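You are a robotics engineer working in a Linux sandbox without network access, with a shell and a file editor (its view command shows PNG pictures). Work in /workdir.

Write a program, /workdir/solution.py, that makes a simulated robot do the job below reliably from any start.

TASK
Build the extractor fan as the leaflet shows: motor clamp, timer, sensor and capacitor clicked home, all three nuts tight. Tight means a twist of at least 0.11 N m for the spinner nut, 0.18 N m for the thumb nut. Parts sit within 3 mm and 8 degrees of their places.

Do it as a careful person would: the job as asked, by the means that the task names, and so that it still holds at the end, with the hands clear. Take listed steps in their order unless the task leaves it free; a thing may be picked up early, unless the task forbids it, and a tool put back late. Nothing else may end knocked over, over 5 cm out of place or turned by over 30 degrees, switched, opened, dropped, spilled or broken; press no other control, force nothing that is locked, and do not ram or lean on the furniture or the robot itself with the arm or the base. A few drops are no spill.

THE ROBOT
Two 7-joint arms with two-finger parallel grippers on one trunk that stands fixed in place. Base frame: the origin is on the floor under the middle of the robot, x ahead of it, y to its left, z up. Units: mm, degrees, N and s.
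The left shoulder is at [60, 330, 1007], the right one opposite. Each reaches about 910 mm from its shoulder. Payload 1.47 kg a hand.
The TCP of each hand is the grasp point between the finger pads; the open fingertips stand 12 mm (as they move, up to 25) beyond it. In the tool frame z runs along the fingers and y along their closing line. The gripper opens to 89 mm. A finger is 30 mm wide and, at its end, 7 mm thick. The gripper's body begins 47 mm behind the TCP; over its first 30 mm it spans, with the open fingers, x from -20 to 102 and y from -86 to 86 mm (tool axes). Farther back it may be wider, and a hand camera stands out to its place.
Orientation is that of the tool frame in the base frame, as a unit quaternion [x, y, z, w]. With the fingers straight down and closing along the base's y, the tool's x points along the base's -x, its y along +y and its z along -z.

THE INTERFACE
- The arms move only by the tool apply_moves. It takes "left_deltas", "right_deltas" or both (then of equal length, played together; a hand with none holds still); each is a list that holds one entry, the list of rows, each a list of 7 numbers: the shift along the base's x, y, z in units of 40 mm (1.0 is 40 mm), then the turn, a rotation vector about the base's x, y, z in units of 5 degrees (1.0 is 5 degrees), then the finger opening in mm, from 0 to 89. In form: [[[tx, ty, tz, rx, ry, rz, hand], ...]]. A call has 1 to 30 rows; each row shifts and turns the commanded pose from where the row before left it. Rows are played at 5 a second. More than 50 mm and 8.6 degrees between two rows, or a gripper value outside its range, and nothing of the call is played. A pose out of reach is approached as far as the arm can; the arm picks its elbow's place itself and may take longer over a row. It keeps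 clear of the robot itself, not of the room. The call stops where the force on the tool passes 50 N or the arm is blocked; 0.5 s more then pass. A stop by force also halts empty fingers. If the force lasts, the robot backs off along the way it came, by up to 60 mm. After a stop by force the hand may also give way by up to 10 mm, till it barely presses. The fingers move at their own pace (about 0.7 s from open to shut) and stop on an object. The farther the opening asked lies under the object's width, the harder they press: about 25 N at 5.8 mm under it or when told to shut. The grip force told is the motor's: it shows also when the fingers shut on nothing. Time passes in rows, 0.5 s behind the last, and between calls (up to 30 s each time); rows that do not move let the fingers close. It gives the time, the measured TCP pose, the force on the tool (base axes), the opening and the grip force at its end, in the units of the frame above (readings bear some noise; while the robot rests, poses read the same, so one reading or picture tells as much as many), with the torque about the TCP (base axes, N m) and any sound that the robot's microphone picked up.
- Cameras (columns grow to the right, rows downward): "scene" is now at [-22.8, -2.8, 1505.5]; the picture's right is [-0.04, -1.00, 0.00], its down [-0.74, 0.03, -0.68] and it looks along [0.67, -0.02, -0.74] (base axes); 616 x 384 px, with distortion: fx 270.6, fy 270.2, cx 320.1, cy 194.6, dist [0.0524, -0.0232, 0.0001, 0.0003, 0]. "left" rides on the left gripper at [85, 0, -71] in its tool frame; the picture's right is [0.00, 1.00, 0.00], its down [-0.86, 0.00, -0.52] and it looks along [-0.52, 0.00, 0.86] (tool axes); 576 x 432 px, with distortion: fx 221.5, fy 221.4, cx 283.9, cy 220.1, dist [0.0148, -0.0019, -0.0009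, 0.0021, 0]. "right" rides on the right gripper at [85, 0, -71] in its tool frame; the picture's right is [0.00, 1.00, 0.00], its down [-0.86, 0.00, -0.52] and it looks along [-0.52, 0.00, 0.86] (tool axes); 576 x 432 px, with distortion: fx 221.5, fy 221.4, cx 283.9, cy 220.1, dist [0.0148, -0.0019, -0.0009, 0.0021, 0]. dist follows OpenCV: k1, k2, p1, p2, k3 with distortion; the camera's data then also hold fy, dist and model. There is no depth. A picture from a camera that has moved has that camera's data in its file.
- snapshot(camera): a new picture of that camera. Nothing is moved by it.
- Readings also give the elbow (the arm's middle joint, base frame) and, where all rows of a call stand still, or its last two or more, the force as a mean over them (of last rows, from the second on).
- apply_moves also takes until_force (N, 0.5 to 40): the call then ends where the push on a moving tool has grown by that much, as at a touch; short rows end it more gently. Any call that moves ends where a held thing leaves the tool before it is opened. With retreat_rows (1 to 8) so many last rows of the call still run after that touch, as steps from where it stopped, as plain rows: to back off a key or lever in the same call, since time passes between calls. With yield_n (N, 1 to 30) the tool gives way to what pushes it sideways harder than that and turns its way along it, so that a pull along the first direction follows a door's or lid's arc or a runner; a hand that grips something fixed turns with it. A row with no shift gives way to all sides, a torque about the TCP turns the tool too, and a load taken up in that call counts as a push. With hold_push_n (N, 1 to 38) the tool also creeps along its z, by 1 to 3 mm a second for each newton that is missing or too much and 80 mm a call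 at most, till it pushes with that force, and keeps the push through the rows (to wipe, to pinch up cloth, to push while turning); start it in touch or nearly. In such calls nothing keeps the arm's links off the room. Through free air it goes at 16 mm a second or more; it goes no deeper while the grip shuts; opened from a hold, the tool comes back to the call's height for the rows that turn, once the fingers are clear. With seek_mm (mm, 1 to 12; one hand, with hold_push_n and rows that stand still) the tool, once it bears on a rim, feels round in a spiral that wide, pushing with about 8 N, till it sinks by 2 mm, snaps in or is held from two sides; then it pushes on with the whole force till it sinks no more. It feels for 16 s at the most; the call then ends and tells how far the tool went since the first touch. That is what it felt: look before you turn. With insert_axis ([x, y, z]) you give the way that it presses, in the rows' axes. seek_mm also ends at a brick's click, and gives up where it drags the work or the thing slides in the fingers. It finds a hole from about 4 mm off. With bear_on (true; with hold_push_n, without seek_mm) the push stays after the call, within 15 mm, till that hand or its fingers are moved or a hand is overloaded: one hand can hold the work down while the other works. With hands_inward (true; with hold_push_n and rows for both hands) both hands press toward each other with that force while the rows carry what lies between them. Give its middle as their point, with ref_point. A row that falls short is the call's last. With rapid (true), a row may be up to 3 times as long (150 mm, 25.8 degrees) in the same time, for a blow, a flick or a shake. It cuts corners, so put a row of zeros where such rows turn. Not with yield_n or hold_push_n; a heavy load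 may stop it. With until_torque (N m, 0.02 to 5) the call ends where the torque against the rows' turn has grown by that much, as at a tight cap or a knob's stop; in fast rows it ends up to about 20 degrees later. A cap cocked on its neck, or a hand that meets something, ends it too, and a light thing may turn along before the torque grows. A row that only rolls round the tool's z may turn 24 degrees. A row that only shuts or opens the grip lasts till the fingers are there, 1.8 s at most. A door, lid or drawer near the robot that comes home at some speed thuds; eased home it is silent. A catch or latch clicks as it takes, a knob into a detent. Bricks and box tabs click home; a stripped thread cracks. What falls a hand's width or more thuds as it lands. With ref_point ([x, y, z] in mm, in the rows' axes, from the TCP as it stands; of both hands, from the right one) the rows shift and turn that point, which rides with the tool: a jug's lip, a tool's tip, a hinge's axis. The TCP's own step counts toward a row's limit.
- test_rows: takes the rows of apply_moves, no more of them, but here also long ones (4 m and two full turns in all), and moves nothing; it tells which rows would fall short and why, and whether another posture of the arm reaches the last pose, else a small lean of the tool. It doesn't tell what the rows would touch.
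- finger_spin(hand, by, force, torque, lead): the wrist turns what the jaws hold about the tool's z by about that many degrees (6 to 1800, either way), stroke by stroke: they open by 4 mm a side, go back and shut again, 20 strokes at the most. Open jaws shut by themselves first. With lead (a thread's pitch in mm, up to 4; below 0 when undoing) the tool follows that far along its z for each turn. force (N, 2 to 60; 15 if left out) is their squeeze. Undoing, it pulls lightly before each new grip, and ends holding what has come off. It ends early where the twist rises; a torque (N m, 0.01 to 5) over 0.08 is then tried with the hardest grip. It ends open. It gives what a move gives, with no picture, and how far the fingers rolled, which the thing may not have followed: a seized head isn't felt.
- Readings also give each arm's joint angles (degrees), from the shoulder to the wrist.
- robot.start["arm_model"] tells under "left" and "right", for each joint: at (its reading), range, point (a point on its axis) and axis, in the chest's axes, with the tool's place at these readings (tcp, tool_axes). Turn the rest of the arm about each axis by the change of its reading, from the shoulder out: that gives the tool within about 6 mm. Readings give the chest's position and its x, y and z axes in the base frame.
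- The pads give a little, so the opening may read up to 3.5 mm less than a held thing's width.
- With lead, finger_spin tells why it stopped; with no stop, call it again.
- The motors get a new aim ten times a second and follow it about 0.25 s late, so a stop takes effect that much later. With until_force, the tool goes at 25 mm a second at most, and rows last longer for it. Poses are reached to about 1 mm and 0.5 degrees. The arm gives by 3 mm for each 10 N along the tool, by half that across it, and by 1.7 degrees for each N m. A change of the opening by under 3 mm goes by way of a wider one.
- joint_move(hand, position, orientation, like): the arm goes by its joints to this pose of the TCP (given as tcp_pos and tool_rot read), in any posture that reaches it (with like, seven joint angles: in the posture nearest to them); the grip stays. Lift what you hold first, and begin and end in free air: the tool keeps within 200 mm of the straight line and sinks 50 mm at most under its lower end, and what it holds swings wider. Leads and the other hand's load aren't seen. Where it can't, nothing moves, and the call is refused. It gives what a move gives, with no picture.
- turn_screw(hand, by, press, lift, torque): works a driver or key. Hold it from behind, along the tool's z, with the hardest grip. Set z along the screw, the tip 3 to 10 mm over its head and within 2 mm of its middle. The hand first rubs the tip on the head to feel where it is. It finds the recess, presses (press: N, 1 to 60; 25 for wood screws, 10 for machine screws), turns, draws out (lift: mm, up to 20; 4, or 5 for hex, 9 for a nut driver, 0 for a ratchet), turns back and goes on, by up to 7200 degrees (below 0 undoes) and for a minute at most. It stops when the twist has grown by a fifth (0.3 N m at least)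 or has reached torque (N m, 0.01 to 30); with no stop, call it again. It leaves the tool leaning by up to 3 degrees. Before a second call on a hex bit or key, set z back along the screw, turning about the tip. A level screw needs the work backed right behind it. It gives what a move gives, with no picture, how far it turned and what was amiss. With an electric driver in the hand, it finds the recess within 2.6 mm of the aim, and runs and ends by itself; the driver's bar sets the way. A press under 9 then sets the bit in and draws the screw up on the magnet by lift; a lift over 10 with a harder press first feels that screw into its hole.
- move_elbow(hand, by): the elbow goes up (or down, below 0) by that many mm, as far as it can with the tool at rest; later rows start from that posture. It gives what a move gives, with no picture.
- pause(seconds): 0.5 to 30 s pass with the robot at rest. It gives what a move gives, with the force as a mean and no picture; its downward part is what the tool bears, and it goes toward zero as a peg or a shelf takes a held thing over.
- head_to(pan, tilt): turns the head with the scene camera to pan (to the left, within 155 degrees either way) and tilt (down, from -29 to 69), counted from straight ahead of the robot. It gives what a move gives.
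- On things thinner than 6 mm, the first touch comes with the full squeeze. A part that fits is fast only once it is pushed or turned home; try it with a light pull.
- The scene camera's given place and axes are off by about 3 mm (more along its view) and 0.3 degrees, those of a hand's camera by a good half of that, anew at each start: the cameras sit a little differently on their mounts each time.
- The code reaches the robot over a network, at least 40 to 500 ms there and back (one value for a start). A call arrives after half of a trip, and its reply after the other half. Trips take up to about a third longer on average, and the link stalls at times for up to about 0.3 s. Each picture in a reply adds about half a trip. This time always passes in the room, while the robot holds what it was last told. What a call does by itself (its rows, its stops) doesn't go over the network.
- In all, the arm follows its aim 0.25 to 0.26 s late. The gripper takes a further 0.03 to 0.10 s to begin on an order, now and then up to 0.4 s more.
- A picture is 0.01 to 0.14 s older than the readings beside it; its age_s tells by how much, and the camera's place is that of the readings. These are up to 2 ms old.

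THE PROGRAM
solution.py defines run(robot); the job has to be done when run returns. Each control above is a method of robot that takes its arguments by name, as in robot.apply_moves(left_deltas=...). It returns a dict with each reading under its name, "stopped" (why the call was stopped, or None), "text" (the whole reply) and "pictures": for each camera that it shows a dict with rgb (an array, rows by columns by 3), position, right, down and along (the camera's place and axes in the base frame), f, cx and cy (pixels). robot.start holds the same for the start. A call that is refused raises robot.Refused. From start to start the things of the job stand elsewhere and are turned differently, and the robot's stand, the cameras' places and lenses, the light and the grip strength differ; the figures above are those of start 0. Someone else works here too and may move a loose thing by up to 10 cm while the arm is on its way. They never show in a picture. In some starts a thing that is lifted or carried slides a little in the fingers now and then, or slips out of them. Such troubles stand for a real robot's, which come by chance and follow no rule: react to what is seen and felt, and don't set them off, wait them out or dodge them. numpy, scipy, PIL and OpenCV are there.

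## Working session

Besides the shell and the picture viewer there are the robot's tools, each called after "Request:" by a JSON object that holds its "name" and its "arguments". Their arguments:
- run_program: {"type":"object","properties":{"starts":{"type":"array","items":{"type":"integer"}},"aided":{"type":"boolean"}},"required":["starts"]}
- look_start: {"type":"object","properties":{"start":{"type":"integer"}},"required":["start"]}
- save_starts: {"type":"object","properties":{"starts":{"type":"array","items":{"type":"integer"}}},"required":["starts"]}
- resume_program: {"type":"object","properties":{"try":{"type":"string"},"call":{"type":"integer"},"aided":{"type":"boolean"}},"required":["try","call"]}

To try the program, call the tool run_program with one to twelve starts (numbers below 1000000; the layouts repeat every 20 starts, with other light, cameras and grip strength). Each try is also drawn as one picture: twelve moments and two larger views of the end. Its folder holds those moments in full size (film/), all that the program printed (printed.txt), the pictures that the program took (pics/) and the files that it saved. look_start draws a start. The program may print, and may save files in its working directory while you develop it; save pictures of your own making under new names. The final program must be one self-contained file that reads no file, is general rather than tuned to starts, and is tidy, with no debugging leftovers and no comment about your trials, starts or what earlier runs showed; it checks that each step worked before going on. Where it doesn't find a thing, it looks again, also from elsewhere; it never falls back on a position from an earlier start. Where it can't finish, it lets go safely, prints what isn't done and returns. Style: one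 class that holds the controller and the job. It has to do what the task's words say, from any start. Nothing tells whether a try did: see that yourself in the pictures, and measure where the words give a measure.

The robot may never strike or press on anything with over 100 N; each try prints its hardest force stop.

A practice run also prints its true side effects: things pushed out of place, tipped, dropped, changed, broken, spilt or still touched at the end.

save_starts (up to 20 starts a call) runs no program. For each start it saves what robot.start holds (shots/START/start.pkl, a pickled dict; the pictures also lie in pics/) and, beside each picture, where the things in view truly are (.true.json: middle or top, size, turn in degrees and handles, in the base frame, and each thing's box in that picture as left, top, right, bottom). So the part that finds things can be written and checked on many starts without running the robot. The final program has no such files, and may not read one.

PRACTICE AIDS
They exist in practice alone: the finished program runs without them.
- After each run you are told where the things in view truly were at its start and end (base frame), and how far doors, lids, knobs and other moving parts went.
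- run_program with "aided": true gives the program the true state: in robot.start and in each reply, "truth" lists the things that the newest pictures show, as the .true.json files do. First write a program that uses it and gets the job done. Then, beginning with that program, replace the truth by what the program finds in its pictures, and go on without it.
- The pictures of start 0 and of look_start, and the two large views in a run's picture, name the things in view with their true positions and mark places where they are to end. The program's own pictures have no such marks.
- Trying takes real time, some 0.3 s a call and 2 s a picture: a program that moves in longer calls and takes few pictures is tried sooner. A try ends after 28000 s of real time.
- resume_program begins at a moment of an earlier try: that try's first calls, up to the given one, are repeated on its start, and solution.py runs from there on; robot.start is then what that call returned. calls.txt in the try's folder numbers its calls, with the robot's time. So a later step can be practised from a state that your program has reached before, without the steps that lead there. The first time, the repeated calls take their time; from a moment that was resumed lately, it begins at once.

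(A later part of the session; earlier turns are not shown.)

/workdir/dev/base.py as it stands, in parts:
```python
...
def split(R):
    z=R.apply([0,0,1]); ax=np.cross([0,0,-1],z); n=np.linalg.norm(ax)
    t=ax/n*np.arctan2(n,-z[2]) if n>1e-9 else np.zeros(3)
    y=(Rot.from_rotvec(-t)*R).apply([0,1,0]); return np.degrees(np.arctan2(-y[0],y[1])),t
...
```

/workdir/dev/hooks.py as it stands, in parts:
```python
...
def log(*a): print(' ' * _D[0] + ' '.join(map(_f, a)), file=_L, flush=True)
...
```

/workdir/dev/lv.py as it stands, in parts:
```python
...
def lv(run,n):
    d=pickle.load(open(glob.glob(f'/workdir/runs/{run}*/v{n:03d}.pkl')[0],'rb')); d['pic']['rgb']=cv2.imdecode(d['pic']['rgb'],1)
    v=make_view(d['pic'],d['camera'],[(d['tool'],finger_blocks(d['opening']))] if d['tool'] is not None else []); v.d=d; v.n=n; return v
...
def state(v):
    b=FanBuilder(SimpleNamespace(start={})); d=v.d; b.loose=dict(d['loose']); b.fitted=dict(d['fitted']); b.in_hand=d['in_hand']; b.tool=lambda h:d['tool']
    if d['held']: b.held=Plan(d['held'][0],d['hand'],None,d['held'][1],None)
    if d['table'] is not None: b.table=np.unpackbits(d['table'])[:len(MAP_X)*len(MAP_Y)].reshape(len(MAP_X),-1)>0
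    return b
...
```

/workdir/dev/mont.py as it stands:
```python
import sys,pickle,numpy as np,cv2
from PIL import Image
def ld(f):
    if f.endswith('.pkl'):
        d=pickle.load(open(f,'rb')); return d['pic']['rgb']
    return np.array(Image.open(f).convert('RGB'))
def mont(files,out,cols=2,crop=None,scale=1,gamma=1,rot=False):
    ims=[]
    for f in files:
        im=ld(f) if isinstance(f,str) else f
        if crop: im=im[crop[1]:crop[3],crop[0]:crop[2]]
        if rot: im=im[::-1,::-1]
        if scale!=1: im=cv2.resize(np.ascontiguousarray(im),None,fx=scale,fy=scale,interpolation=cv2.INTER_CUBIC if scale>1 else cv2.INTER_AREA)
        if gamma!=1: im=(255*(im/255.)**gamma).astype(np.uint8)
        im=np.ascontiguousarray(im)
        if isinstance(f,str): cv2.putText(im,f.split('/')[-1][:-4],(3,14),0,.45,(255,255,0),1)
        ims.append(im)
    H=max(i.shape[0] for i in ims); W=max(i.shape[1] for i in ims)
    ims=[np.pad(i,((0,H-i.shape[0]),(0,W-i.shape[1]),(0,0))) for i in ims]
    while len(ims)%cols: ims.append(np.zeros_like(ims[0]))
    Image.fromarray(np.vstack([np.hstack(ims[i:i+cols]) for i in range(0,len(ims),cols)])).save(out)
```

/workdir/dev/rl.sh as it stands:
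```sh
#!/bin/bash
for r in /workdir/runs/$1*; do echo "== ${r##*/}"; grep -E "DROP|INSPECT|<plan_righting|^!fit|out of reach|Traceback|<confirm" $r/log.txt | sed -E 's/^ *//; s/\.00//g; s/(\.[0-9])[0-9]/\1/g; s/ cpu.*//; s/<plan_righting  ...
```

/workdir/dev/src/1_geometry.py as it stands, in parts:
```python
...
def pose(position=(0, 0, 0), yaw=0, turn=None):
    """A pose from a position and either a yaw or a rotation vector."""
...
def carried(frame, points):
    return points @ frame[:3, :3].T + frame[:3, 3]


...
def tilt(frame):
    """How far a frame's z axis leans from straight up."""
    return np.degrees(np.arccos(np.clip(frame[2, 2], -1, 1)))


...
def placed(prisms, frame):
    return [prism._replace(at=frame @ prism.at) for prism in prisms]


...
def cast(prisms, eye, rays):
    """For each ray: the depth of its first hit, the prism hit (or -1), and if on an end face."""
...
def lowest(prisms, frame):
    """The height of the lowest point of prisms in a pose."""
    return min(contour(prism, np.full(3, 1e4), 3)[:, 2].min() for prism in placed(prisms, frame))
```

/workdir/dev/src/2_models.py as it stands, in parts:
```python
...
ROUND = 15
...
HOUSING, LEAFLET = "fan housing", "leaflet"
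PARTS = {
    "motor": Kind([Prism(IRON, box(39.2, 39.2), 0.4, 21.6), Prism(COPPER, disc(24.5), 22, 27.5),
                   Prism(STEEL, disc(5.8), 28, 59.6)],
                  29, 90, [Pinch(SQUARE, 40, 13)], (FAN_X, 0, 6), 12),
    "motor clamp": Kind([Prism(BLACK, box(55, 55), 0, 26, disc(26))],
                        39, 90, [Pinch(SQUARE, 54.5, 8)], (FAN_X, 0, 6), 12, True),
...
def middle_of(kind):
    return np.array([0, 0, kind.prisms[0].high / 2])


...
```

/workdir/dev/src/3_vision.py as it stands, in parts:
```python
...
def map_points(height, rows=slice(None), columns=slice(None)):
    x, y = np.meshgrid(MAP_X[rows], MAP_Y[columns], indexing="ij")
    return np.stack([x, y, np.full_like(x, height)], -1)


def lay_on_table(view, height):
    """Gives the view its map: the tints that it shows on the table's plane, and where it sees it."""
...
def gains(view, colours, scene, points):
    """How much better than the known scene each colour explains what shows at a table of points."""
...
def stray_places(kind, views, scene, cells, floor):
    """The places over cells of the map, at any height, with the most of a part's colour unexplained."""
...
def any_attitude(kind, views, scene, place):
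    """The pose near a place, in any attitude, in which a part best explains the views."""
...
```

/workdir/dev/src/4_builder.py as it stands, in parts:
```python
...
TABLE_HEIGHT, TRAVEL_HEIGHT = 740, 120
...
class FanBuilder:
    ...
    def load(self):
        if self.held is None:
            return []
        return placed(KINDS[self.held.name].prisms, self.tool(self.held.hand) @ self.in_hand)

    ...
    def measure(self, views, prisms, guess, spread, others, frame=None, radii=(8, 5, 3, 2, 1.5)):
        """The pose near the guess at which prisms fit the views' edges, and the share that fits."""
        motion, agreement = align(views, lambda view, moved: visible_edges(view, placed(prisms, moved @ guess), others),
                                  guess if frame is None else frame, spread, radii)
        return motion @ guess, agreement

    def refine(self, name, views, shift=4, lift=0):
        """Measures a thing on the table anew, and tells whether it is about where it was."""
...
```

```bash
cd /workdir/dev; cat exp2.py | head -40; echo ....; cat exp3.py | head -40; ./rl.sh 018 150 | head -90
```

```text
def _over(s, name, hand=None):
    kind = PARTS[name]; pinch = kind.pinches[0]; seat = s.loose[HOUSING] @ s.fitted[name]
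    opts = [(s.strain(h, raised(seat, 8) @ grasp_pose(pinch, d, 0), pinch.width + 8, s.obstacles(seat)), h, d) for h in SHOULDERS for d in pinch.directions if hand in (None, h)]
    _, hand, d = min(opts); grasp = grasp_pose(pinch, d, 0)
    if hand not in s.level: s.find_level(hand)
    s.hover(hand, s.fitted[name], inv(grasp))
    s.opening[hand] = round(pinch.width + 12)
    s.move(hand, raised(s.loose[HOUSING] @ s.fitted[name] @ grasp, 50 if name == 'motor clamp' else 22), 15)
    s.refine(HOUSING, [s.look(hand)], 2)
    goal = s.loose[HOUSING] @ s.fitted[name] @ grasp
    s.move(hand, raised(goal, 8), 5, until_force=5); s.settle(hand, raised(goal, 1), np.eye(4))
    return hand
def _heard(s): return str(s.readings.get('heard'))
def _set(s, hand, o, n=2):
    s.opening[hand] = o; s.play(hand, [s.tool(hand)] * n); s.opening[hand] = o
    return 'pop' in _heard(s)
def _resnap(s, hand):
    _set(s, hand, 38); s.rise(hand)
    for _ in range(3):
        _over(s, 'motor clamp', hand); s.clicked = False; _set(s, hand, 53.5); _set(s, hand, 0)
        for f in (4, 8, 14):
            if not s.clicked: s.lower(hand, 10, f, 1.5)
        log('RESNAP', s.clicked); _set(s, hand, 66); s.rise(hand)
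        if s.clicked: break
    _over(s, 'spinner nut', hand)
def _build(s):
    s.survey([LEAFLET, HOUSING]); screw = s.screw; s.screw = lambda n: None
    for name in ['motor', 'motor clamp', 'spinner nut']:
        for _ in range(3):
            try: s.recover(); s.fit(name); s.done.append(name); break
            except RuntimeError as e: print(name, e)
        else: return
    s.recover(); hand = _over(s, 'spinner nut')
    def result(label, popped):
        log('RESULT', label, popped)
        if popped: _resnap(s, hand)
        return popped
    def shift(v, turn=(0, 0, 0), n=3):
        t = s.tool(hand); s.play(hand, [t @ pose(np.multiply(v, k / n), turn=np.multiply(turn, k / n)) for k in list(range(1, n + 1)) + [n]]); return 'pop' in _heard(s)
....

def _build(s):
    s.survey([LEAFLET, HOUSING])
    for name in ['motor', 'motor clamp', 'impeller', 'spinner nut']:
        for _ in range(3):
            try: s.recover(); s.fit(name); s.done.append(name); break
            except RuntimeError as e: print(name, e)
        else: return
    for gap in (30, 150, 210, 330):
        log('TESTGAP', gap); turn = wrapped(heading(s.fitted['impeller']), 60)
        try: s.press('motor clamp', [pose(PARTS['motor clamp'].seat, turn + gap) @ pose((41.5, 0, 26))], 50)
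        except RuntimeError as e: print(gap, e)
    print(s.snaps, s.pops)
Logged.build = _build
== 018_start61
DROP timer side <502.9 -508.2 848.6 y-39.7 t79.8>
INSPECT timer True 83 [507.3, -456.9, 758.6] 1.1 true [[[508 -457 758] 102 0]]
DROP sensor housing <708.1 -180.4 858.9 y102.9 t0.2>
INSPECT sensor True 130 [710.3, -180.2, 777.1] 0.3 true [[[711 -181 776] 95 0]]
P(sensor right w34 g<0.0 0.0 32.1 y90.0 t180.0> -> <610.0 -320.0 739.4 y91.0 t0.0>)
INSPECT sensor True 150 [610.5, -321.0, 758.7] 0.3 true [[[612 -321 758] 91 0]]
DROP capacitor high <494.5 -401.8 880.7 y-2.4 t77.8>
r n17 p[446.0, -425.0, 900.7] q[-149, 105, 63, 169, -162, 40, 45] {'right ': "row 2 (row 2: the arm would meet the robot's body; short by 11.0 mm and 
INSPECT capacitor False 199 true [[[141 -452 11] 118 90]]
INSPECT capacitor True 208 [723.5, -154.3, 729.2] 27.9 true [[[141 -452 11] 118 90]]
!fit ('no way was found to take up the fallen capacitor')
INSPECT capacitor True 217 [717.6, -163.2, 734.0] 36.7 true [[[141 -452 11] 118 90]]
!fit ('no way was found to take up the fallen capacitor')
INSPECT capacitor True 226 [711.7, -161.1, 731.4] 41.4 true [[[141 -452 11] 118 90]]
!fit ('no way was found to take up the fallen capacitor')
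INSPECT capacitor True 235 [714.5, -150.3, 730.5] 46.9 true [[[141 -452 11] 118 90]]
!fit ('no way was found to take up the fallen capacitor')
== 018_start62
DROP motor side <494.8 176.6 847.7 y-40.4 t79.5>
INSPECT motor True 43 [414.7, 195.4, 759.8] 89.8 true [[[433 202 760] 113 90]]
P(motor left w40 g<-0.0 13.1 25.1 y90.0 t110.0> -> <470.0 200.0 739.6 y112.4 t0.0>)
l n14 p[453.2, 234.6, 914.2] q[-44, -71, 103, 160, 80, 4, 17] {'left ': "row 2 (row 2: the arm would meet the robot's body; short by 37.0 mm and 5.0 d
INSPECT motor True 65 [470.6, 201.9, 750.3] 0.3 true [[[471 201 770] 112 0]]
DROP motor clamp housing <558.5 -110.4 860.8 y23.9 t0.6>
INSPECT motor clamp True 116 [560.7, -98.5, 769.7] 26.1 true [[[561 -99 769] -60 25]]
P(motor clamp right w54.5 g<-7.6 0.0 28.8 y180.0 t140.0> -> <490.0 100.0 740.0 y45.0 t0.0>)
INSPECT motor clamp True 138 [487.9, 102.3, 752.3] 0.5 true [[[488 101 753] -45 0]]
DROP timer housing <604.6 -46.7 861.4 y27.1 t0.5>
INSPECT timer True 184 [667.5, -75.3, 766.6] 88.3 true [[[667 -76 766] 149 90]]
P(timer right w34 g<0.1 17.4 25.5 y90.0 t110.0> -> <510.0 100.0 739.4 y133.7 t0.0>)
!fit ('the fingers met something over the timer')
INSPECT timer True 198 [667.4, -75.1, 766.8] 91.4 true [[[667 -76 766] 149 90]]
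P(timer right w34 g<0.0 16.3 20.1 y-90.0 t100.0> -> <522.8 112.2 752.4 y-1.3 t90.0>)
!fit ('the fingers met something over the timer')
INSPECT timer True 211 [667.6, -75.8, 766.6] 89.8 true [[[667 -76 766] 149 90]]
P(timer right w34 g<0.1 16.6 20.2 y-90.0 t100.0> -> <522.8 112.2 752.4 y-1.3 t90.0>)
INSPECT timer True 232 [511.8, 101.3, 751.8] 89.2 true [[[512 100 753] 134 90]]
P(timer right w34 g<0.1 12.4 31.3 y-90.0 t160.0> -> <510.0 120.0 739.4 y-125.0 t0.0>)
INSPECT timer True 256 [511.5, 120.9, 756.5] 0.1 true [[[512 120 758] 55 0]]
DROP sensor housing <644.0 -169.0 863.8 y15.7 t8.0>
INSPECT sensor True 310 [606.3, -196.6, 774.5] 165.8 true [[[606 -196 774] 12 165]]
P(sensor right w34 g<0.0 12.5 4.2 y90.0 t20.0> -> <572.3 -301.0 752.4 y138.2 t90.0>)
r n13 p[620.9, -331.4, 900.5] q[-8, 73, 65, 24, 119, -96, -118] {'right ': 'row 12 (row 12: joint 6 at its end (1 is at the shoulder); short by 7.0 mm
!fit ('the right arm fell short')
INSPECT sensor True 342 [590.0, -299.2, 753.8] 89.5 true [[[590 -299 753] -87 90]]
P(sensor right w34 g<-0.0 17.7 25.5 y90.0 t110.0> -> <570.0 -300.0 739.4 y93.4 t0.0>)
r n13 p[603.2, -277.0, 900.0] q[-17, 72, 82, 52, 109, -95, -176] {'right ': 'row 10 (row 10: joint 6, 7 at its end (1 is at the shoulder); short by 3.
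!fit ('the right arm fell short')
== 018_start69
DROP motor housing <602.2 -108.3 860.4 y51.1 t0.4>
INSPECT motor True 43 [599.2, -71.1, 761.0] 89.2 true [[[591 -89 760] -29 90]]
!fit ('no way was found to take up the fallen motor')
INSPECT motor False 52 true [[[591 -89 760] -29 90]]
INSPECT motor True 69 [599.3, -71.2, 761.2] 89.7 true [[[591 -89 760] -29 90]]
!fit ('no way was found to take up the fallen motor')
INSPECT motor True 78 [599.3, -71.1, 761.4] 89.7 true [[[591 -89 760] -29 90]]
!fit ('no way was found to take up the fallen motor')
INSPECT motor False 87 true [[[591 -89 760] -29 90]]
INSPECT motor True 104 [599.2, -71.1, 761.2] 89.6 true [[[591 -89 760] -29 90]]
!fit ('no way was found to take up the fallen motor')
== 018_start72
DROP motor housing <551.8 -185.3 859.3 y-73.7 t0.2>
INSPECT motor True 38 [555.4, -184.0, 768.5] 0.4 true [[[556 -183 788] 113 0]]
P(motor left w40 g<-0.0 2.4 28.7 y90.0 t170.0> -> <510.0 120.0 739.6 y65.0 t0.0>)
INSPECT motor True 62 [511.8, 118.9, 751.7] 0.3 true [[[513 118 770] 155 0]]
DROP motor clamp side <558.7 112.5 852.0 y-13.6 t80.1>
r n24 p[694.6, -622.5, 925.2] q[-24, 67, 0, 20, -2, 94, 123] {'right ': 'row 22 (row 22: the arm is stretched; short by 22.0 mm and 5.0 degrees)'}
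!fit ('the right arm fell short')
r n24 p[694.3, -623.9, 926.3] q[-25, 66, 4, 22, -5, 94, 124] {'right ': 'row 22 (row 22: the arm is stretched; short by 22.0 mm and 5.0 degrees)'}
!fit ('the right arm fell short')
r n24 p[694.4, -620.8, 926.7] q[-26, 64, 6, 25, -7, 93, 124] {'right ': 'row 22 (row 22: the arm is stretched; short by 23.0 mm and 5.0 degrees)'}
!fit ('the right arm fell short')
r n24 p[694.2, -621.5, 926.0] q[-27, 63, 10, 27, -11, 92, 125] {'right ': 'row 22 (row 22: the arm is stretched; short by 23.0 mm and 5.0 degrees)'}
!fit ('the right arm fell short')
== 018_start73
DROP timer side <492.1 -252.4 846.7 y-17.1 t79.7>
INSPECT timer False 85 true [[[404 -343 13] -135 90]]
INSPECT timer False 93 true [[[404 -343 13] -135 90]]
INSPECT timer False 108 true [[[404 -343 13] -135 90]]
INSPECT timer False 117 true [[[404 -343 13] -135 90]]
INSPECT timer False 131 true [[[404 -343 13] -135 90]]
INSPECT timer False 140 true [[[404 -343 13] -135 90]]
```

```bash
cd /workdir/dev; tail -n +41 exp2.py; tail -n 12 exp1.py; grep -h "RESULT" /workdir/runs/*/log.txt | sed 's/^ *//' | sort | uniq -c | head -40; ls /workdir/runs; du -sh /workdir/runs; df -h /workdir | tail -1
```

```text
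    def spin(by, force):
        s.readings = s.robot.finger_spin(hand=hand, by=by, force=force, lead=float(np.sign(by)))
        h = s.fitted['spinner nut'][2, 3] - s.readings['fingers rolled'] / 360; s.fitted['spinner nut'] = pose((FAN_X, 0, h))
        s.opening[hand] = 38
        return result('spin %d f%d rolled %d' % (by, force, s.readings['fingers rolled']), 'pop' in _heard(s))
    spin(900, 4); _over(s, 'spinner nut', hand)
    spin(700, 4); _over(s, 'spinner nut', hand)
    for label, o in (('soft', 24.5), ('hard', 0)):
        for off in (0, 0, 1, -1, 2, -2, 3, -3):
            _set(s, hand, 34)
            if off: shift((0, off, 0))
            if result('close %s off %d' % (label, off), _set(s, hand, o)): break
        _set(s, hand, 38); _over(s, 'spinner nut', hand)
    for label, o in (('soft', 24.5), ('hard', 0)):
        for kind, v, t in [('y', (0, 4, 0), (0, 0, 0)), ('x', (4, 0, 0), (0, 0, 0)), ('tiltx', (0, 0, 0), (2, 0, 0)), ('tilty', (0, 0, 0), (0, 2, 0)), ('lift', (0, 0, -4), (0, 0, 0))]:
            _set(s, hand, 34); p = _set(s, hand, 24.5) or _set(s, hand, o)
            if p: result('grip', p); continue
            p = shift(v, t) or shift(np.negative(v), np.negative(t))
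            result('move %s %s' % (label, kind), p)
        _set(s, hand, 38); _over(s, 'spinner nut', hand)
    _set(s, hand, 38); s.rise(hand)
Logged.build = _build
        log('UNDO NUT'); hand, plan = _grab(s, 'spinner nut')
        for _ in range(4):
            s.readings = s.robot.finger_spin(hand=hand, by=-1000, force=40, lead=-1.0)
            if 'come off' in str(s.readings['stopped']): break
        s.opening[hand] = 0; s.held, s.in_hand = plan, inv(plan.grasp); del s.fitted['spinner nut']; s.recover()
        log('PULL IMPELLER'); hand, plan = _grab(s, 'impeller'); _pull(s, hand, 8)
        s.held, s.in_hand = plan, inv(plan.grasp); del s.fitted['impeller']; s.look(hand); log(s.robot.truth); s.recover()
    log('PUSH CLAMP'); hand, plan = _grab(s, 'motor clamp')
    for f in (8, 14, 22): s.lower(hand, 10, f, 1.5)
    log('PULL CLAMP'); _pull(s, hand, 12); s.look(hand); log([(t['name'], t['foot_top_z']) for t in s.robot.truth])
    s.lower(hand, 30, 8, 1.5); s.grip(hand, 70); s.rise(hand)
Logged.build = _build
      6 RESULT close hard off -1 False
      5 RESULT close hard off -2 False
      4 RESULT close hard off -3 False
     12 RESULT close hard off 0 False
      6 RESULT close hard off 1 False
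      5 RESULT close hard off 2 False
      1 RESULT close hard off 2 True
      4 RESULT close hard off 3 False
      1 RESULT close hard off 3 True
      6 RESULT close soft off -1 False
      4 RESULT close soft off -2 False
      4 RESULT close soft off -3 False
     12 RESULT close soft off 0 False
      6 RESULT close soft off 1 False
      4 RESULT close soft off 2 False
      2 RESULT close soft off 2 True
      4 RESULT close soft off 3 False
      5 RESULT move hard lift False
      4 RESULT move hard tiltx False
      1 RESULT move hard tiltx True
      5 RESULT move hard tilty False
      3 RESULT move hard x False
      2 RESULT move hard x True
      3 RESULT move hard y False
      2 RESULT move hard y True
      5 RESULT move soft lift False
      5 RESULT move soft tiltx False
      5 RESULT move soft tilty False
      5 RESULT move soft x False
      6 RESULT move soft y False
      1 RESULT spin 700 f4 rolled 259 True
      1 RESULT spin 700 f4 rolled 388 True
      4 RESULT spin 700 f4 rolled 700 False
      1 RESULT spin 900 f4 rolled 311 True
      1 RESULT spin 900 f4 rolled 619 True
      4 RESULT spin 900 f4 rolled 900 False
011_start41
011_start42
012_start40
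012_start41
012_start42
012_start44
013_start0
013_start1
013_start3
013_start4
013_start6
013_start8
014_start0
014_start1
014_start3
014_start6
014_start8
014_start9
015_start0
015_start1
015_start10
015_start3
015_start8
015_start9
016_start45
016_start46
016_start47
016_start48
016_start49
016_start50
016_start51
016_start52
016_start53
016_start54
017_start60
017_start61
017_start62
017_start66
017_start68
017_start69
017_start72
017_start73
018_start61
018_start62
018_start69
018_start72
018_start73
2.6G	/workdir/runs
/dev/vda        252G  4.0G   78G   5% /
```

```bash
cd /workdir/dev; cat > t4.py <<'E'
exec(open('/workdir/dev/lv.py').read().split("if __name__")[0])
S=pickle.load(open('/workdir/shots/0/start.pkl','rb')); M=S['arm_model']['right']; print(M.keys() if hasattr(M,'keys') else type(M)); print(str(M)[:1200])
E
python3 t4.py; grep -n -B6 -A1 "the arm is stretched" /workdir/runs/018_start72/log.txt | head -12 | cut -c1-260; grep -c "out of reach" /workdir/runs/01[3-6]*/log.txt | grep -v ":0"
```

```text
dict_keys(['at', 'range', 'point', 'axis', 'slides', 'tcp', 'tool_axes'])
{'at': [82.15, -25.59, -50.35, 123.64, -20.22, 74.33, -139.58], 'range': [[-175.0, 175.0], [-116.0, 118.0], [-175.0, 175.0], [-3.0, 181.0], [-175.0, 175.0], [-95.0, 178.0], [-175.0, 175.0]], 'point': [[60.0, -330.0, 0.0], [60.0, -330.0, 0.0], [42.7, -455.4, 264.3], [86.9, -431.0, 278.7], [370.3, -224.8, 256.2], [370.3, -224.8, 256.2], [428.2, -175.6, 159.2]], 'axis': [[0.0, 0.0, 1.0], [-0.9906, 0.1365, 0.0], [-0.059, -0.4279, 0.9019], [-0.5373, 0.775, 0.3326], [0.7331, 0.6242, -0.2702], [-0.6483, 0.7614, -0.0002], [0.0001, -0.0001, -1.0]], 'slides': [False, False, False, False, False, False, False], 'tcp': [428.2, -175.6, 9.4], 'tool_axes': [[-1.0, 0.0002, -0.0001], [0.0002, 1.0, -0.0001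], [0.0001, -0.0001, -1.0]]}
190-   look v106 left bias [-0.67, 0.58, 1.29]
191-    .107 apply t284 l n13 p[399.6, 680.8, 1017.9] F[-0.7, 0.3, 0.1] M-0.01 o89.0 q[-25, 2, -22, 106, 1, 72, -2] 
192-   .108 apply t288 r n12 p[594.8, -328.8, 1071.1] F[0.2, -0.6, 0.4] M0.02 o88.4 q[-20, -8, 19, 117, 4, 46, -2] 
193-   look v109 right bias [-0.36, -1.06, 0.27]
194-   TRUTH differs motor clamp [-215.00 775.00 13.00] 153.00 180
195-   >inspect motor clamp [1142.5, -810.0, 784.0] <0.0 0.0 0.0 y-0.0 t0.0>
196:    .110 apply t300 r n24 p[694.6, -622.5, 925.2] F[-0.2, -1.0, -0.4] M-0.01 o88.4 q[-24, 67, 0, 20, -2, 94, 123] {'right hand out of reach, approached as far as the arm can': 'row 22 (row 22: the arm is stretched; short by 22.0 mm and 5.0 degrees)'}
197-   !inspect RuntimeError('the right arm fell short')
--
207-   look v115 left bias [-0.28, 1.43, 0.84]
208-    .116 apply t314 l n13 p[400.6, 678.8, 1019.6] F[-0.4, -0.5, -0.4] M0.01 o89.0 q[-24, 2, -22, 106, 1, 72, -1] 
209-   .117 apply t318 r n12 p[594.6, -327.6, 1069.8] F[-1.2, -0.3, 0.5] M0.01 o88.4 q[-28, -8, 27, 117, 6, 46, -4] 
/workdir/runs/013_start3/log.txt:1
/workdir/runs/013_start6/log.txt:1
/workdir/runs/015_start10/log.txt:3
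```

```bash
cd /workdir; cat > solution.py <<'E'
import time
def run(robot):
    for rows in ([[0,0,1,0,0,0,89],[1,0,0,0,0,0,89]], [[0,0,1,0,0,0,89],[20,0,0,0,0,0,89],[-20,0,0,0,0,0,89]], [[-6,0,-3,0,14,0,89]], [[0,0,0,0,0,30,89],[0,0,0,0,0,30,89]], [[0,0,0,0,0,-30,89],[0,0,0,0,0,-30,89],[0,0,0,0,0,-30,89]]):
        t=time.time(); r = robot.test_rows(right_deltas=[rows]); print({k: v for k, v in r.items() if k != 'text'}, '%.1f' % (time.time()-t))
E
```

```text
(no output)
```

Request:
{"name": "run_program", "arguments": {"starts": [0], "aided": true}}

```text
start 0: the program ran to its end; ended at 1 s after 5 calls; force stops 0; side effects: none; picture: runs/019_start0/film.png
truly, at the start (base frame, mm): fan housing middle [685.0, -146.0, 787.0], turned -92.0 degrees; fan motor middle [564.0, 22.0, 770.0], turned 174.0 degrees; impeller middle [749.0, 49.0, 751.0], turned 121.0 degrees; duct ring middle [731.0, 285.0, 775.0], turned -156.0 degrees; fan grille middle [811.0, -381.0, 751.0], turned 92.0 degrees; motor clamp middle [602.0, 184.0, 753.0], turned 175.0 degrees; timer module middle [644.0, -434.0, 758.0], turned 10.0 degrees; humidity sensor middle [539.0, -197.0, 758.0], turned 43.0 degrees; capacitor middle [779.0, -529.0, 760.0], turned 155.0 degrees; spinner nut middle [730.0, 139.0, 748.0], turned 78.0 degrees; thumb nut middle [594.0, -308.0, 748.0], turned -153.0 degrees; thumb nut middle [694.0, -335.0, 748.0], turned 65.0 degrees
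truly, at the end (base frame, mm): fan housing middle [685.0, -146.0, 787.0], turned -92.0 degrees; fan motor middle [564.0, 22.0, 770.0], turned 174.0 degrees; impeller middle [749.0, 49.0, 751.0], turned 121.0 degrees; duct ring middle [731.0, 285.0, 775.0], turned -156.0 degrees; fan grille middle [811.0, -381.0, 751.0], turned 92.0 degrees; motor clamp middle [602.0, 184.0, 753.0], turned 175.0 degrees; timer module middle [644.0, -434.0, 758.0], turned 10.0 degrees; humidity sensor middle [539.0, -197.0, 758.0], turned 43.0 degrees; capacitor middle [779.0, -529.0, 760.0], turned 155.0 degrees; spinner nut middle [730.0, 139.0, 748.0], turned 78.0 degrees; thumb nut middle [594.0, -308.0, 748.0], turned -153.0 degrees; thumb nut middle [694.0, -335.0, 748.0], turned 65.0 degrees
]}, {'name': 'capacitor', 'centre': [779.0, -529.0, 760.0], 'size': [22.0, 22.0, 40.0], 'yaw': 155.0, 'tilt': 0, 'foot_top_z': [740.0, 780.0]}, {'name': 'spinner nut', 'centre': [730.0, 139.0, 748.0], 'size': [26.0, 26.0, 16.0], 'yaw': 78.0, 'tilt': 0, 'foot_top_z': [740.0, 756.0]}, {'name': 'thumb nut', 'centre': [594.0, -308.0, 748.0], 'size': [26.0, 26.0, 16.0], 'yaw': -153.0, 'tilt': 0, 'foot_top_z': [740.0, 756.0]}, {'name': 'thumb nut', 'centre': [694.0, -335.0, 748.0], 'size': [26.0, 26.0, 16.0], 'yaw': 65.0, 'tilt': 0, 'foot_top_z': [740.0, 756.0]}], 'pictures': {}} 0.9
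{'stopped': None, 'right hand would fall short': 'row 3 (row 3: joint 7 at its end (1 is at the shoulder); short by 1.0 mm and 52.0 degrees; another posture of the arm reaches the last pose)', 'truth': [{'name': 'fan housing', 'centre': [685.0, -146.0, 787.0], 'size': [216.0, 148.0, 94.0], 'yaw': -92.0, 'tilt': 0, 'foot_top_z': [740.0, 834.0]}, {'name': 'fan motor', 'centre': [564.0, 22.0, 770.0], 'size': [40.0, 40.0, 60.0], 'yaw': 174.0, 'tilt': 0, 'foot_top_z': [740.0, 800.0]}, {'name': 'impeller', 'centre': [749.0, 49.0, 751.0], 'size': [88.0, 84.0, 22.0], 'yaw': 121.0, 'tilt': 0, 'foot_top_z': [740.0, 762.0]}, {'name': 'duct ring', 'centre': [731.0, 285.0, 775.0], 'size': [108.0, 108.0, 70.0], 'yaw': -156.0, 'tilt': 0, 'foot_top_z': [740.0, 809.0]}, {'name': 'fan grille', 'centre': [811.0, -381.0, 751.0], 'size': [125.0, 125.0, 22.0], 'yaw': 92.0, 'tilt': 0, 'foot_top_z': [740.0, 762.0]}, {'name': 'motor clamp', 'centre': [602.0, 184.0, 753.0], 'size': [55.0, 55.0, 26.0], 'yaw': 175.0, 'tilt': 0, 'foot_top_z': [740.0, 765.0]}, {'name': 'timer module', 'centre': [644.0, -434.0, 758.0], 'size': [34.0, 26.0, 36.0], 'yaw': 10.0, 'tilt': 0, 'foot_top_z': [740.0, 776.0]}, {'name': 'humidity sensor', 'centre': [539.0, -197.0, 758.0], 'size': [34.0, 26.0, 36.0], 'yaw': 43.0, 'tilt': 0, 'foot_top_z': [740.0, 776.0]}, {'name': 'capacitor', 'centre': [779.0, -529.0, 760.0], 'size': [22.0, 22.0, 40.0], 'yaw': 155.0, 'tilt': 0, 'foot_top_z': [740.0, 780.0]}, {'name': 'spinner nut', 'centre': [730.0, 139.0, 748.0], 'size': [26.0, 26.0, 16.0], 'yaw': 78.0, 'tilt': 0, 'foot_top_z': [740.0, 756.0]}, {'name': 'thumb nut', 'centre': [594.0, -308.0, 748.0], 'size': [26.0, 26.0, 16.0], 'yaw': -153.0, 'tilt': 0, 'foot_top_z': [740.0, 756.0]}, {'name': 'thumb nut', 'centre': [694.0, -335.0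, 748.0], 'size': [26.0, 26.0, 16.0], 'yaw': 65.0, 'tilt': 0, 'foot_top_z': [740.0, 756.0]}], 'pictures': {}} 1.4
```

```bash
cd /workdir/dev; python3 lv.py 018_start69 f 37 39 41 43 2>&1 | tail -3; python3 - <<'E'
import cv2
im=cv2.imread('/workdir/dev/t.png'); print(im.shape)
E
grep -n "look v" /workdir/runs/018_start69/log.txt | sed -n 8,22p | cut -c1-40 | tr '\n' ' '; ls /workdir/runs/018_start62/*.pkl | xargs -n1 basename | tr '\n' ' ' | cut -c1-900
```

```text
(864, 1728, 3)
73:      look v35 right bias [-1.28, 0.2 77:    look v37 right bias [-1.03, 0.88, 79:    look v39 right bias [-1.01, 0.52, 81:    look v41 right bias [-1.59, 0.65, 83:    look v43 right bias [-1.0, 0.73,  101:    look v46 right bias [-0.95, 0.71 103:    look v48 right bias [-1.11, 0.67 105:    look v50 right bias [-1.19, 0.41 107:    look v52 right bias [-1.08, 0.85 119:   look v58 left bias [1.37, 1.33, 1 122:   look v61 right bias [-1.19, 0.48, 126:    look v63 right bias [-1.29, 0.25 128:    look v65 right bias [-1.1, 0.45, 130:    look v67 right bias [-0.88, 0.56 132:    look v69 right bias [-1.03, 0.96 s010.pkl s034.pkl s108.pkl s176.pkl s302.pkl s334.pkl v007.pkl v010.pkl v013.pkl v015.pkl v019.pkl v031.pkl v034.pkl v037.pkl v039.pkl v041.pkl v043.pkl v045.pkl v051.pkl v059.pkl v061.pkl v063.pkl v065.pkl v068.pkl v070.pkl v074.pkl v077.pkl v080.pkl v089.pkl v091.pkl v095.pkl v105.pkl v108.pkl v110.pkl v112.pkl v114.pkl v116.pkl v118.pkl v124.pkl v132.pkl v134.pkl v136.pkl v138.pkl v142.pkl v146.pkl v149.pkl v152.pkl v158.pkl v160.pkl v164.pkl v173.pkl v176.pkl v178.pkl v180.pkl v182.pkl v184.pkl v187.pkl v192.pkl v194.pkl v196.pkl v198.pkl v200.pkl v205.pkl v207.pkl v209.pkl v211.pkl v213.pkl v219.pkl v226.pkl v228.pkl v230.pkl v232.pkl v236.pkl v242.pkl v250.pkl v252.pkl v254.pkl v256.pkl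 v262.pkl v266.pkl v269.pkl v272.pkl v283.pkl v285.pkl v289.pkl v299.pkl v302.pkl v304.pkl v306.pkl v308.pkl v310.pkl v312.pkl v318.pkl v324.pkl v331.pkl v334.pkl v336.pkl v338.pkl v340.pkl v342.pkl 
```

View /workdir/dev/t.png

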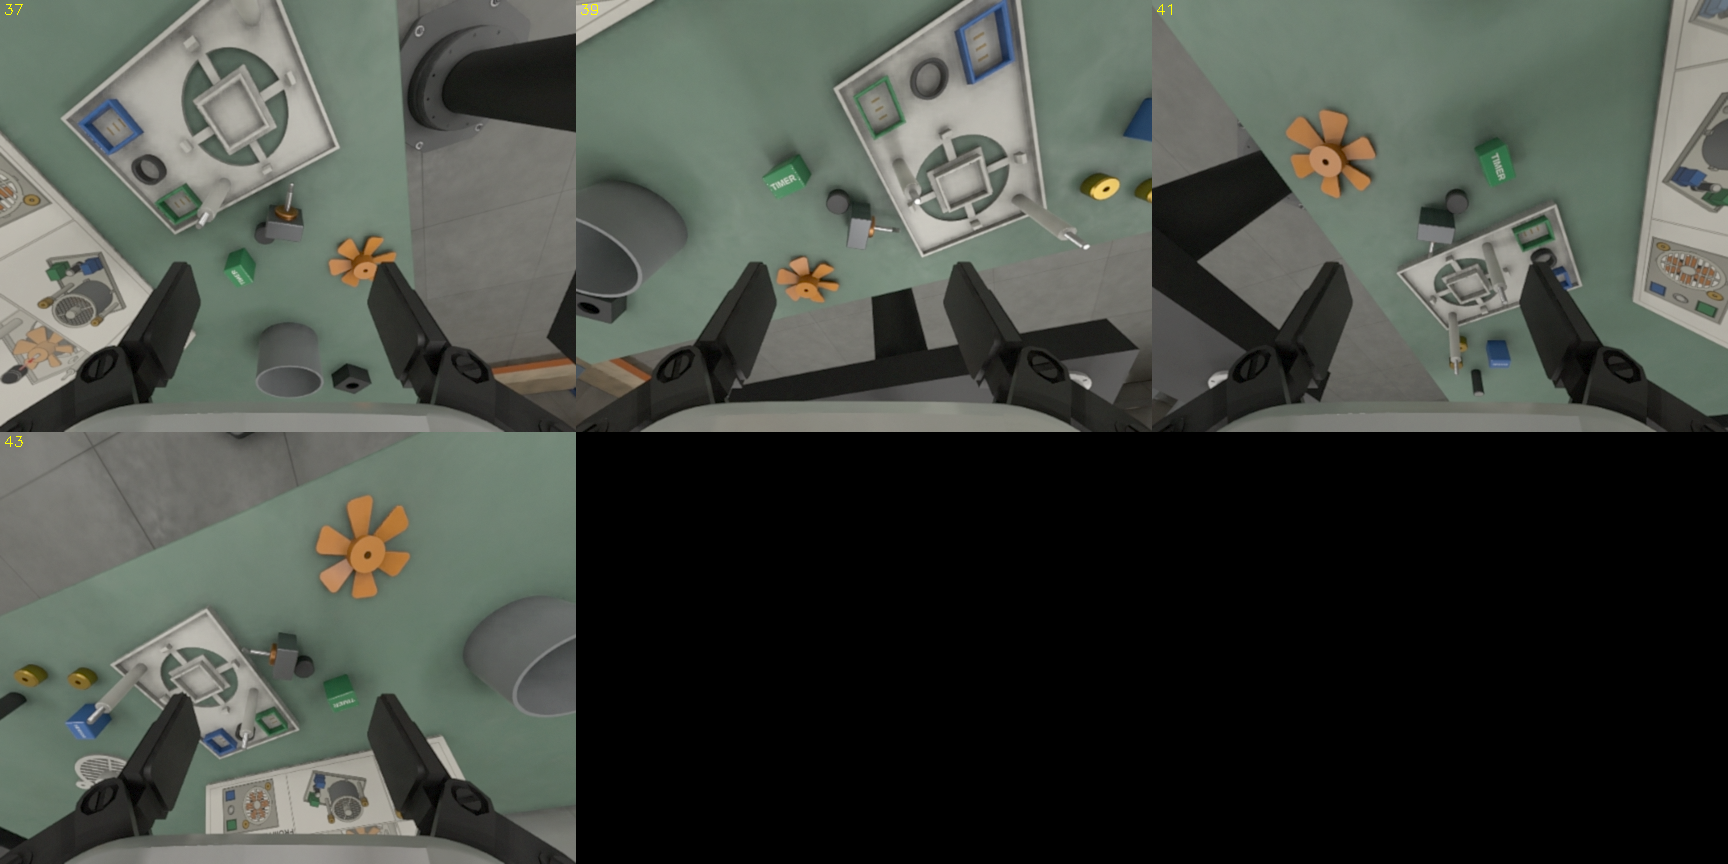

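```bash
cd /workdir/dev; cat > t5.py <<'E'
exec(open('/workdir/dev/lv.py').read().split("if __name__")[0])
import re
def cases(run):
    L=open(glob.glob(f'/workdir/runs/{run}*/log.txt')[0]).read().split('\n'); cur=None
    for l in L:
        m=re.match(r' *>inspect (.*) \[(.*)\] <',l)
        if m: cur=[m[1],np.array(eval(m[2])),[]]
        m=re.match(r' *look v(\d+)',l)
        if m and cur: cur[2].append(int(m[1]))
        if 'INSPECT' in l and cur: yield cur[0],cur[1],cur[2][-4:],l; cur=None
def support(kind,views,scene,frame):
    prisms=placed(kind.prisms,frame); place=carried(frame,middle_of(kind)); steps=np.linspace(-1,1,40)*(kind.radius+25); out=[]
    for view in views:
        points = place + steps[:, None] * view.camera[:3, 0] + steps[:, None, None] * view.camera[:3, 1]
        rays = points.reshape(-1, 3) - view.eye
        gain = gains(view, [prism.colour for prism in kind.prisms], scene, points); gain=gain.reshape(len(gain),-1)
        depth,index,_=cast(prisms,view.eye,rays); front=np.flatnonzero(depth<cast(scene,view.eye,rays)[0])
        out.append((gain[index[front],front].sum(),(index>=0).sum()))
    a,b=np.sum(out,0); return a/b
for run in sys.argv[1:]:
    for name,place,ns,l in cases(run):
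        vs=[lv(run,n) for n in ns]
        for v in vs: lay_on_table(v,740)
        b=state(vs[-1]); b.loose.pop(name,None); kind=PARTS[name]
        if norm(b.loose[HOUSING][:3,3]-place)<200: b.refine(HOUSING,vs)
        scene, cells = b.scene(place, 200), norm((map_points(0) - place)[..., :2], axis=2) < 60
        found = any_attitude(kind, vs, scene, next(stray_places(kind, vs, scene, cells, TABLE_HEIGHT)))
        middle=pose(middle_of(kind)); fits=[]
        for turn in (0,180,90,-90):
            g=found@middle@pose(turn=(0,turn,0))@inv(middle)
            f,a=b.measure(vs,kind.prisms,g,(2,2,2,6,6,6*(kind.period!=ROUND)),scene,g@middle,(3,2,1.5,1.5)); fits.append((a,f))
        a,f=max(fits,key=lambda p:p[0]); tr=[t for t in vs[-1].d['truth'] or () if name[-5:] in t['name'] and ('clamp' in name)==('clamp' in t['name'])]
        err=min([norm(carried(f,middle_of(kind))-t['centre']) for t in tr]+[999])
        print(run[-2:],name[:7],ns[-1],'a%.2f s%.2f low%.0f err%.0f t%.0f/%s'%(a,support(kind,vs,scene,f),lowest(kind.prisms,f)-740,err,tilt(f),[t['tilt'] for t in tr]),flush=True)
E
(python3 t5.py 018_start61 018_start69 018_start72 018_start73 > /tmp/a.txt 2>&1 &  python3 t5.py 018_start62 017_start60 017_start66 017_start68 > /tmp/b.txt 2>&1; wait); cat /tmp/a.txt /tmp/b.txt
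```

```text
61 timer 83 a0.81 s0.68 low1 err1 t179/[0]
61 sensor 130 a0.85 s0.66 low20 err1 t0/[0]
61 sensor 150 a0.98 s0.82 low2 err2 t180/[0]
61 capacit 199 a0.12 s0.13 low61 err999 t123/[90]
61 capacit 208 a0.47 s0.01 low-33 err971 t28/[90]
61 capacit 217 a0.70 s0.02 low-28 err969 t37/[90]
61 capacit 226 a0.69 s-0.01 low-30 err964 t41/[90]
61 capacit 235 a0.61 s0.01 low-31 err968 t47/[90]
69 motor 43 a0.60 s0.31 low1 err20 t89/[90]
69 motor 52 a0.38 s0.27 low-1 err19 t92/[90]
69 motor 69 a0.59 s0.31 low1 err20 t90/[90]
69 motor 78 a0.62 s0.32 low1 err20 t90/[90]
69 motor 87 a0.40 s0.28 low-3 err20 t90/[90]
69 motor 104 a0.60 s0.32 low1 err20 t90/[90]
72 motor 38 a0.72 s0.46 low18 err19 t0/[0]
72 motor 62 a0.84 s0.21 low-36 err17 t179/[0]
73 timer 85 a0.21 s0.00 low-6 err848 t6/[90]
73 timer 93 a0.00 s0.00 low-5 err999 t0/[90]
73 timer 108 a0.00 s0.00 low-5 err999 t0/[90]
73 timer 117 a0.00 s0.00 low-5 err999 t0/[90]
73 timer 131 a0.00 s0.00 low-5 err999 t0/[90]
73 timer 140 a0.00 s0.00 low-5 err999 t0/[90]
62 motor 43 a0.66 s0.35 low-0 err19 t90/[90]
62 motor 65 a0.70 s0.43 low-0 err20 t0/[0]
62 motor c 116 a0.73 s0.27 low6 err1 t154/[25]
62 motor c 138 a0.88 s0.45 low-1 err1 t1/[0]
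62 timer 184 a0.57 s0.74 low13 err1 t88/[90]
62 timer 198 a0.56 s0.74 low14 err1 t91/[90]
62 timer 211 a0.56 s0.75 low13 err1 t90/[90]
62 timer 232 a0.68 s0.81 low-1 err2 t89/[90]
62 timer 256 a0.93 s0.56 low-1 err2 t0/[0]
62 sensor 310 a0.81 s0.82 low14 err1 t166/[165]
62 sensor 342 a0.91 s0.85 low1 err1 t90/[90]
60 motor 42 a0.18 s0.00 low-10 err745 t94/[0]
60 motor 51 a0.11 s0.00 low-7 err742 t93/[0]
60 motor 67 a0.12 s0.00 low-8 err755 t82/[0]
60 motor 75 a0.07 s0.00 low-9 err145 t94/[0]
60 motor 91 a0.19 s0.00 low-34 err339 t178/[0]
60 motor 100 a0.07 s0.00 low-8 err183 t89/[0]
60 motor 118 a0.16 s0.00 low-7 err742 t91/[0]
60 motor 127 a0.14 s0.00 low-36 err752 t174/[0]
60 motor 141 a0.14 s0.00 low-10 err756 t89/[0]
60 motor 149 a0.07 s0.00 low-8 err148 t87/[0]
60 motor 165 a0.18 s0.00 low-37 err339 t174/[0]
60 motor 175 a0.09 s0.00 low-8 err182 t87/[0]
60 motor 193 a0.19 s0.00 low-7 err741 t89/[0]
60 motor 202 a0.12 s0.00 low-7 err742 t90/[0]
60 motor 216 a0.14 s0.00 low-9 err756 t90/[0]
60 motor 224 a0.07 s0.00 low-9 err147 t88/[0]
60 motor 240 a0.13 s0.00 low-8 err334 t90/[0]
60 motor 249 a0.08 s0.00 low-8 err184 t86/[0]
60 motor 267 a0.20 s0.00 low-34 err743 t174/[0]
60 motor 276 a0.14 s0.00 low-8 err744 t94/[0]
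60 motor 290 a0.17 s0.00 low0 err755 t7/[0]
60 motor 298 a0.06 s0.00 low-8 err147 t88/[0]
60 motor 314 a0.18 s0.00 low-38 err338 t176/[0]
60 motor 324 a0.09 s0.00 low-8 err183 t91/[0]
60 motor 342 a0.18 s0.00 low-6 err742 t90/[0]
60 motor 351 a0.14 s0.00 low1 err753 t3/[0]
60 motor 365 a0.11 s0.00 low2 err759 t4/[0]
60 motor 373 a0.07 s0.00 low-8 err148 t84/[0]
60 motor 389 a0.12 s0.00 low-9 err334 t91/[0]
60 motor 399 a0.08 s0.00 low-8 err182 t91/[0]
60 motor 417 a0.20 s0.00 low-7 err741 t90/[0]
60 motor 426 a0.11 s0.00 low-8 err743 t95/[0]
60 motor 440 a0.17 s0.00 low-10 err756 t89/[0]
60 motor 448 a0.08 s0.00 low-9 err149 t93/[0]
60 motor 464 a0.20 s0.00 low-36 err340 t178/[0]
60 motor 473 a0.08 s0.00 low-8 err184 t88/[0]
60 motor 491 a0.19 s0.00 low-8 err743 t87/[0]
60 motor 500 a0.15 s0.00 low-8 err744 t93/[0]
60 motor 514 a0.15 s0.00 low-10 err757 t82/[0]
60 motor 522 a0.07 s0.00 low-8 err148 t87/[0]
60 motor 538 a0.16 s0.00 low-35 err338 t173/[0]
60 motor 548 a0.09 s0.00 low-8 err185 t89/[0]
66 motor 54 a0.12 s0.00 low-9 err701 t87/[131]
66 motor 63 a0.20 s0.00 low-10 err698 t91/[131]
66 motor 77 a0.13 s0.00 low-9 err273 t90/[131]
66 motor 86 a0.24 s0.00 low-38 err767 t173/[131]
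66 motor 101 a0.19 s0.00 low-35 err696 t170/[131]
66 motor 110 a0.16 s0.00 low-37 err705 t176/[131]
66 motor 127 a0.11 s0.00 low0 err703 t2/[131]
66 motor 136 a0.17 s0.00 low-36 err696 t176/[131]
66 motor 150 a0.15 s0.00 low-12 err244 t91/[131]
66 motor 159 a0.18 s0.00 low-10 err765 t91/[131]
66 motor 175 a0.10 s0.00 low-0 err697 t4/[131]
66 motor 184 a0.18 s0.00 low-37 err706 t177/[131]
66 motor 201 a0.11 s0.00 low0 err704 t1/[131]
66 motor 210 a0.17 s0.00 low-36 err696 t176/[131]
66 motor 224 a0.13 s0.00 low-13 err244 t91/[131]
66 motor 233 a0.09 s0.00 low-8 err289 t90/[131]
66 motor 248 a0.13 s0.00 low-2 err696 t4/[131]
66 motor 257 a0.17 s0.00 low-37 err705 t178/[131]
66 motor 274 a0.14 s0.00 low-9 err700 t83/[131]
66 motor 283 a0.16 s0.00 low-36 err697 t177/[131]
66 motor 297 a0.15 s0.00 low-12 err244 t91/[131]
66 motor 306 a0.21 s0.00 low-10 err766 t87/[131]
66 motor 325 a0.11 s0.00 low-0 err697 t4/[131]
66 motor 334 a0.18 s0.00 low-35 err705 t177/[131]
66 motor 351 a0.13 s0.00 low1 err704 t2/[131]
66 motor 360 a0.16 s0.00 low-36 err696 t175/[131]
66 motor 374 a0.15 s0.00 low-11 err241 t94/[131]
66 motor 383 a0.13 s0.00 low-40 err286 t179/[131]
66 motor 398 a0.18 s0.00 low-36 err696 t169/[131]
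66 motor 407 a0.20 s0.00 low-35 err704 t178/[131]
66 motor 424 a0.12 s0.00 low1 err704 t1/[131]
66 motor 433 a0.15 s0.00 low-10 err698 t94/[131]
66 motor 447 a0.15 s0.00 low-32 err244 t177/[131]
66 motor 456 a0.20 s0.00 low-10 err766 t88/[131]
66 motor 472 a0.11 s0.00 low-1 err697 t5/[131]
66 motor 481 a0.18 s0.00 low-16 err426 t85/[131]
66 motor 498 a0.11 s0.00 low-9 err700 t86/[131]
66 motor 507 a0.18 s0.00 low-37 err697 t176/[131]
66 motor 521 a0.14 s0.00 low-9 err249 t91/[131]
66 motor 530 a0.20 s0.00 low-10 err766 t85/[131]
66 motor 545 a0.17 s0.00 low-10 err696 t97/[131]
66 motor 554 a0.14 s0.00 low-38 err705 t177/[131]
68 motor 40 a0.12 s0.00 low-1 err919 t4/[90]
68 motor 49 a0.15 s0.00 low-5 err934 t91/[90]
68 motor 63 a0.19 s0.00 low-35 err402 t179/[90]
68 motor 72 a0.16 s0.00 low-11 err469 t92/[90]
68 motor 98 a0.15 s0.00 low-2 err919 t5/[90]
68 motor 107 a0.15 s0.00 low-1 err936 t2/[90]
68 motor 122 a0.17 s0.00 low-40 err409 t178/[90]
68 motor 131 a0.17 s0.00 low-11 err340 t94/[90]
68 motor 158 a0.16 s0.00 low-7 err922 t91/[90]
68 motor 167 a0.13 s0.00 low-6 err935 t89/[90]
68 motor 182 a0.14 s0.00 low-37 err444 t175/[90]
68 motor 191 a0.15 s0.00 low-9 err376 t93/[90]
68 motor 218 a0.16 s0.00 low-2 err918 t4/[90]
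68 motor 227 a0.18 s0.00 low-7 err928 t89/[90]
68 motor 241 a0.19 s0.00 low-39 err407 t178/[90]
68 motor 250 a0.15 s0.00 low-9 err475 t91/[90]
68 motor 265 a0.15 s0.00 low-36 err200 t178/[90]
68 motor 286 a0.16 s0.00 low-2 err918 t5/[90]
68 motor 295 a0.13 s0.00 low-7 err928 t90/[90]
68 motor 309 a0.19 s0.00 low-36 err405 t179/[90]
68 motor 318 a0.16 s0.00 low-10 err335 t92/[90]
68 motor 345 a0.15 s0.00 low-6 err921 t90/[90]
68 motor 354 a0.17 s0.00 low-8 err931 t91/[90]
68 motor 368 a0.24 s0.00 low-39 err421 t177/[90]
68 motor 377 a0.13 s0.00 low-7 err355 t89/[90]
```

```bash
cd /workdir/runs; for f in 01[1-8]*/log.txt; do grep -B12 -E "^ *!(insert|set_down|take|hover|fit).*slipped" $f | grep -E "^ *\.[0-9]+ apply|^!fit" | tail -n 40 | awk -v f=${f%%/*} '/apply/{a=b;b=$0} /^!fit/{print f, a; print "     ", b, $0}' | sed -E 's/ +/ /g; s/F\[[^]]*\] M[-0-9.]+//; s/q\[[^]]*\]//; s/RuntimeError//; s/apply //' | cut -c1-200; done
```

```text
011_start42 .15 t55 l n2 p[467.2, 269.2, 777.6]  o39.9 
 .17 t58 l n6 p[466.7, 270.2, 897.0]  o0.0 {'stopped': 'stopped in row 6 (left hand): the held thing left the tool; the commanded pose is now the measured one', 'stopped in row 6 (left hand)': 'the he
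012_start40 .16 t55 r n2 p[564.7, 22.6, 775.6]  o39.9 
 .18 t57 r n6 p[564.4, 23.0, 893.3]  o0.0 {'stopped': 'stopped in row 6 (right hand): the held thing left the tool; the commanded pose is now the measured one'} !fit ('the motor slipped out of the fin
012_start41 .88 t194 r n6 p[559.0, -638.7, 900.5]  o34.0 
 .89 t198 r n16 p[719.1, -206.3, 901.0]  o0.2 {'stopped': 'stopped in row 16 (right hand): the held thing left the tool; the commanded pose is now the measured one', 'heard': 'thud'} !fit ('the sensor
013_start4 .119 t323 l n2 p[842.1, 251.5, 770.1]  o25.5 
 .121 t326 l n6 p[841.9, 252.4, 890.0]  o0.2 {'stopped': 'stopped in row 6 (left hand): the held thing left the tool; the commanded pose is now the measured one'} !fit ('the spinner nut slipped out of
015_start8 .17 t59 l n2 p[578.1, 243.3, 775.9]  o39.8 
 .19 t61 l n6 p[578.5, 244.8, 894.1]  o0.0 {'stopped': 'stopped in row 6 (left hand): the held thing left the tool; the commanded pose is now the measured one'} !fit ('the motor slipped out of the fin
016_start45 .275 t652 l n2 p[698.8, 320.3, 813.0]  o5.4 
 .277 t654 l n6 p[700.1, 320.2, 932.2]  o0.2 {'stopped': 'stopped in row 6 (left hand): the held thing left the tool; the commanded pose is now the measured one'} !fit ('the duct ring slipped out of t
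016_start45 .312 t726 r n2 p[492.4, -422.9, 770.5]  o29.5 
 .314 t728 r n6 p[493.6, -423.8, 890.1]  o0.0 {'stopped': 'stopped in row 6 (right hand): the held thing left the tool; the commanded pose is now the measured one'} !fit ('the grille slipped out of th
016_start54 .19 t74 l n2 p[670.7, 236.6, 778.9]  o40.0 
 .21 t77 l n6 p[671.5, 234.4, 898.4]  o0.0 {'stopped': 'stopped in row 6 (left hand): the held thing left the tool; the commanded pose is now the measured one'} !fit ('the motor slipped out of the fin
016_start54 .120 t275 r n6 p[548.1, -379.0, 903.3]  o33.9 
 .121 t278 r n7 p[627.9, -196.5, 904.0]  o0.0 {'stopped': 'stopped in row 7 (right hand): the held thing left the tool; the commanded pose is now the measured one'} !fit ('the sensor slipped out of th
017_start68 .20 t66 l n6 p[573.9, 245.1, 896.6]  o40.2 
 .21 t68 l n8 p[575.7, -10.3, 893.9]  o0.1  {'stopped': 'stopped in row 8 (left hand): the held thing left the tool; the commanded pose is now the measured one', 'heard': 'thud'} !fit ('the motor slip
```

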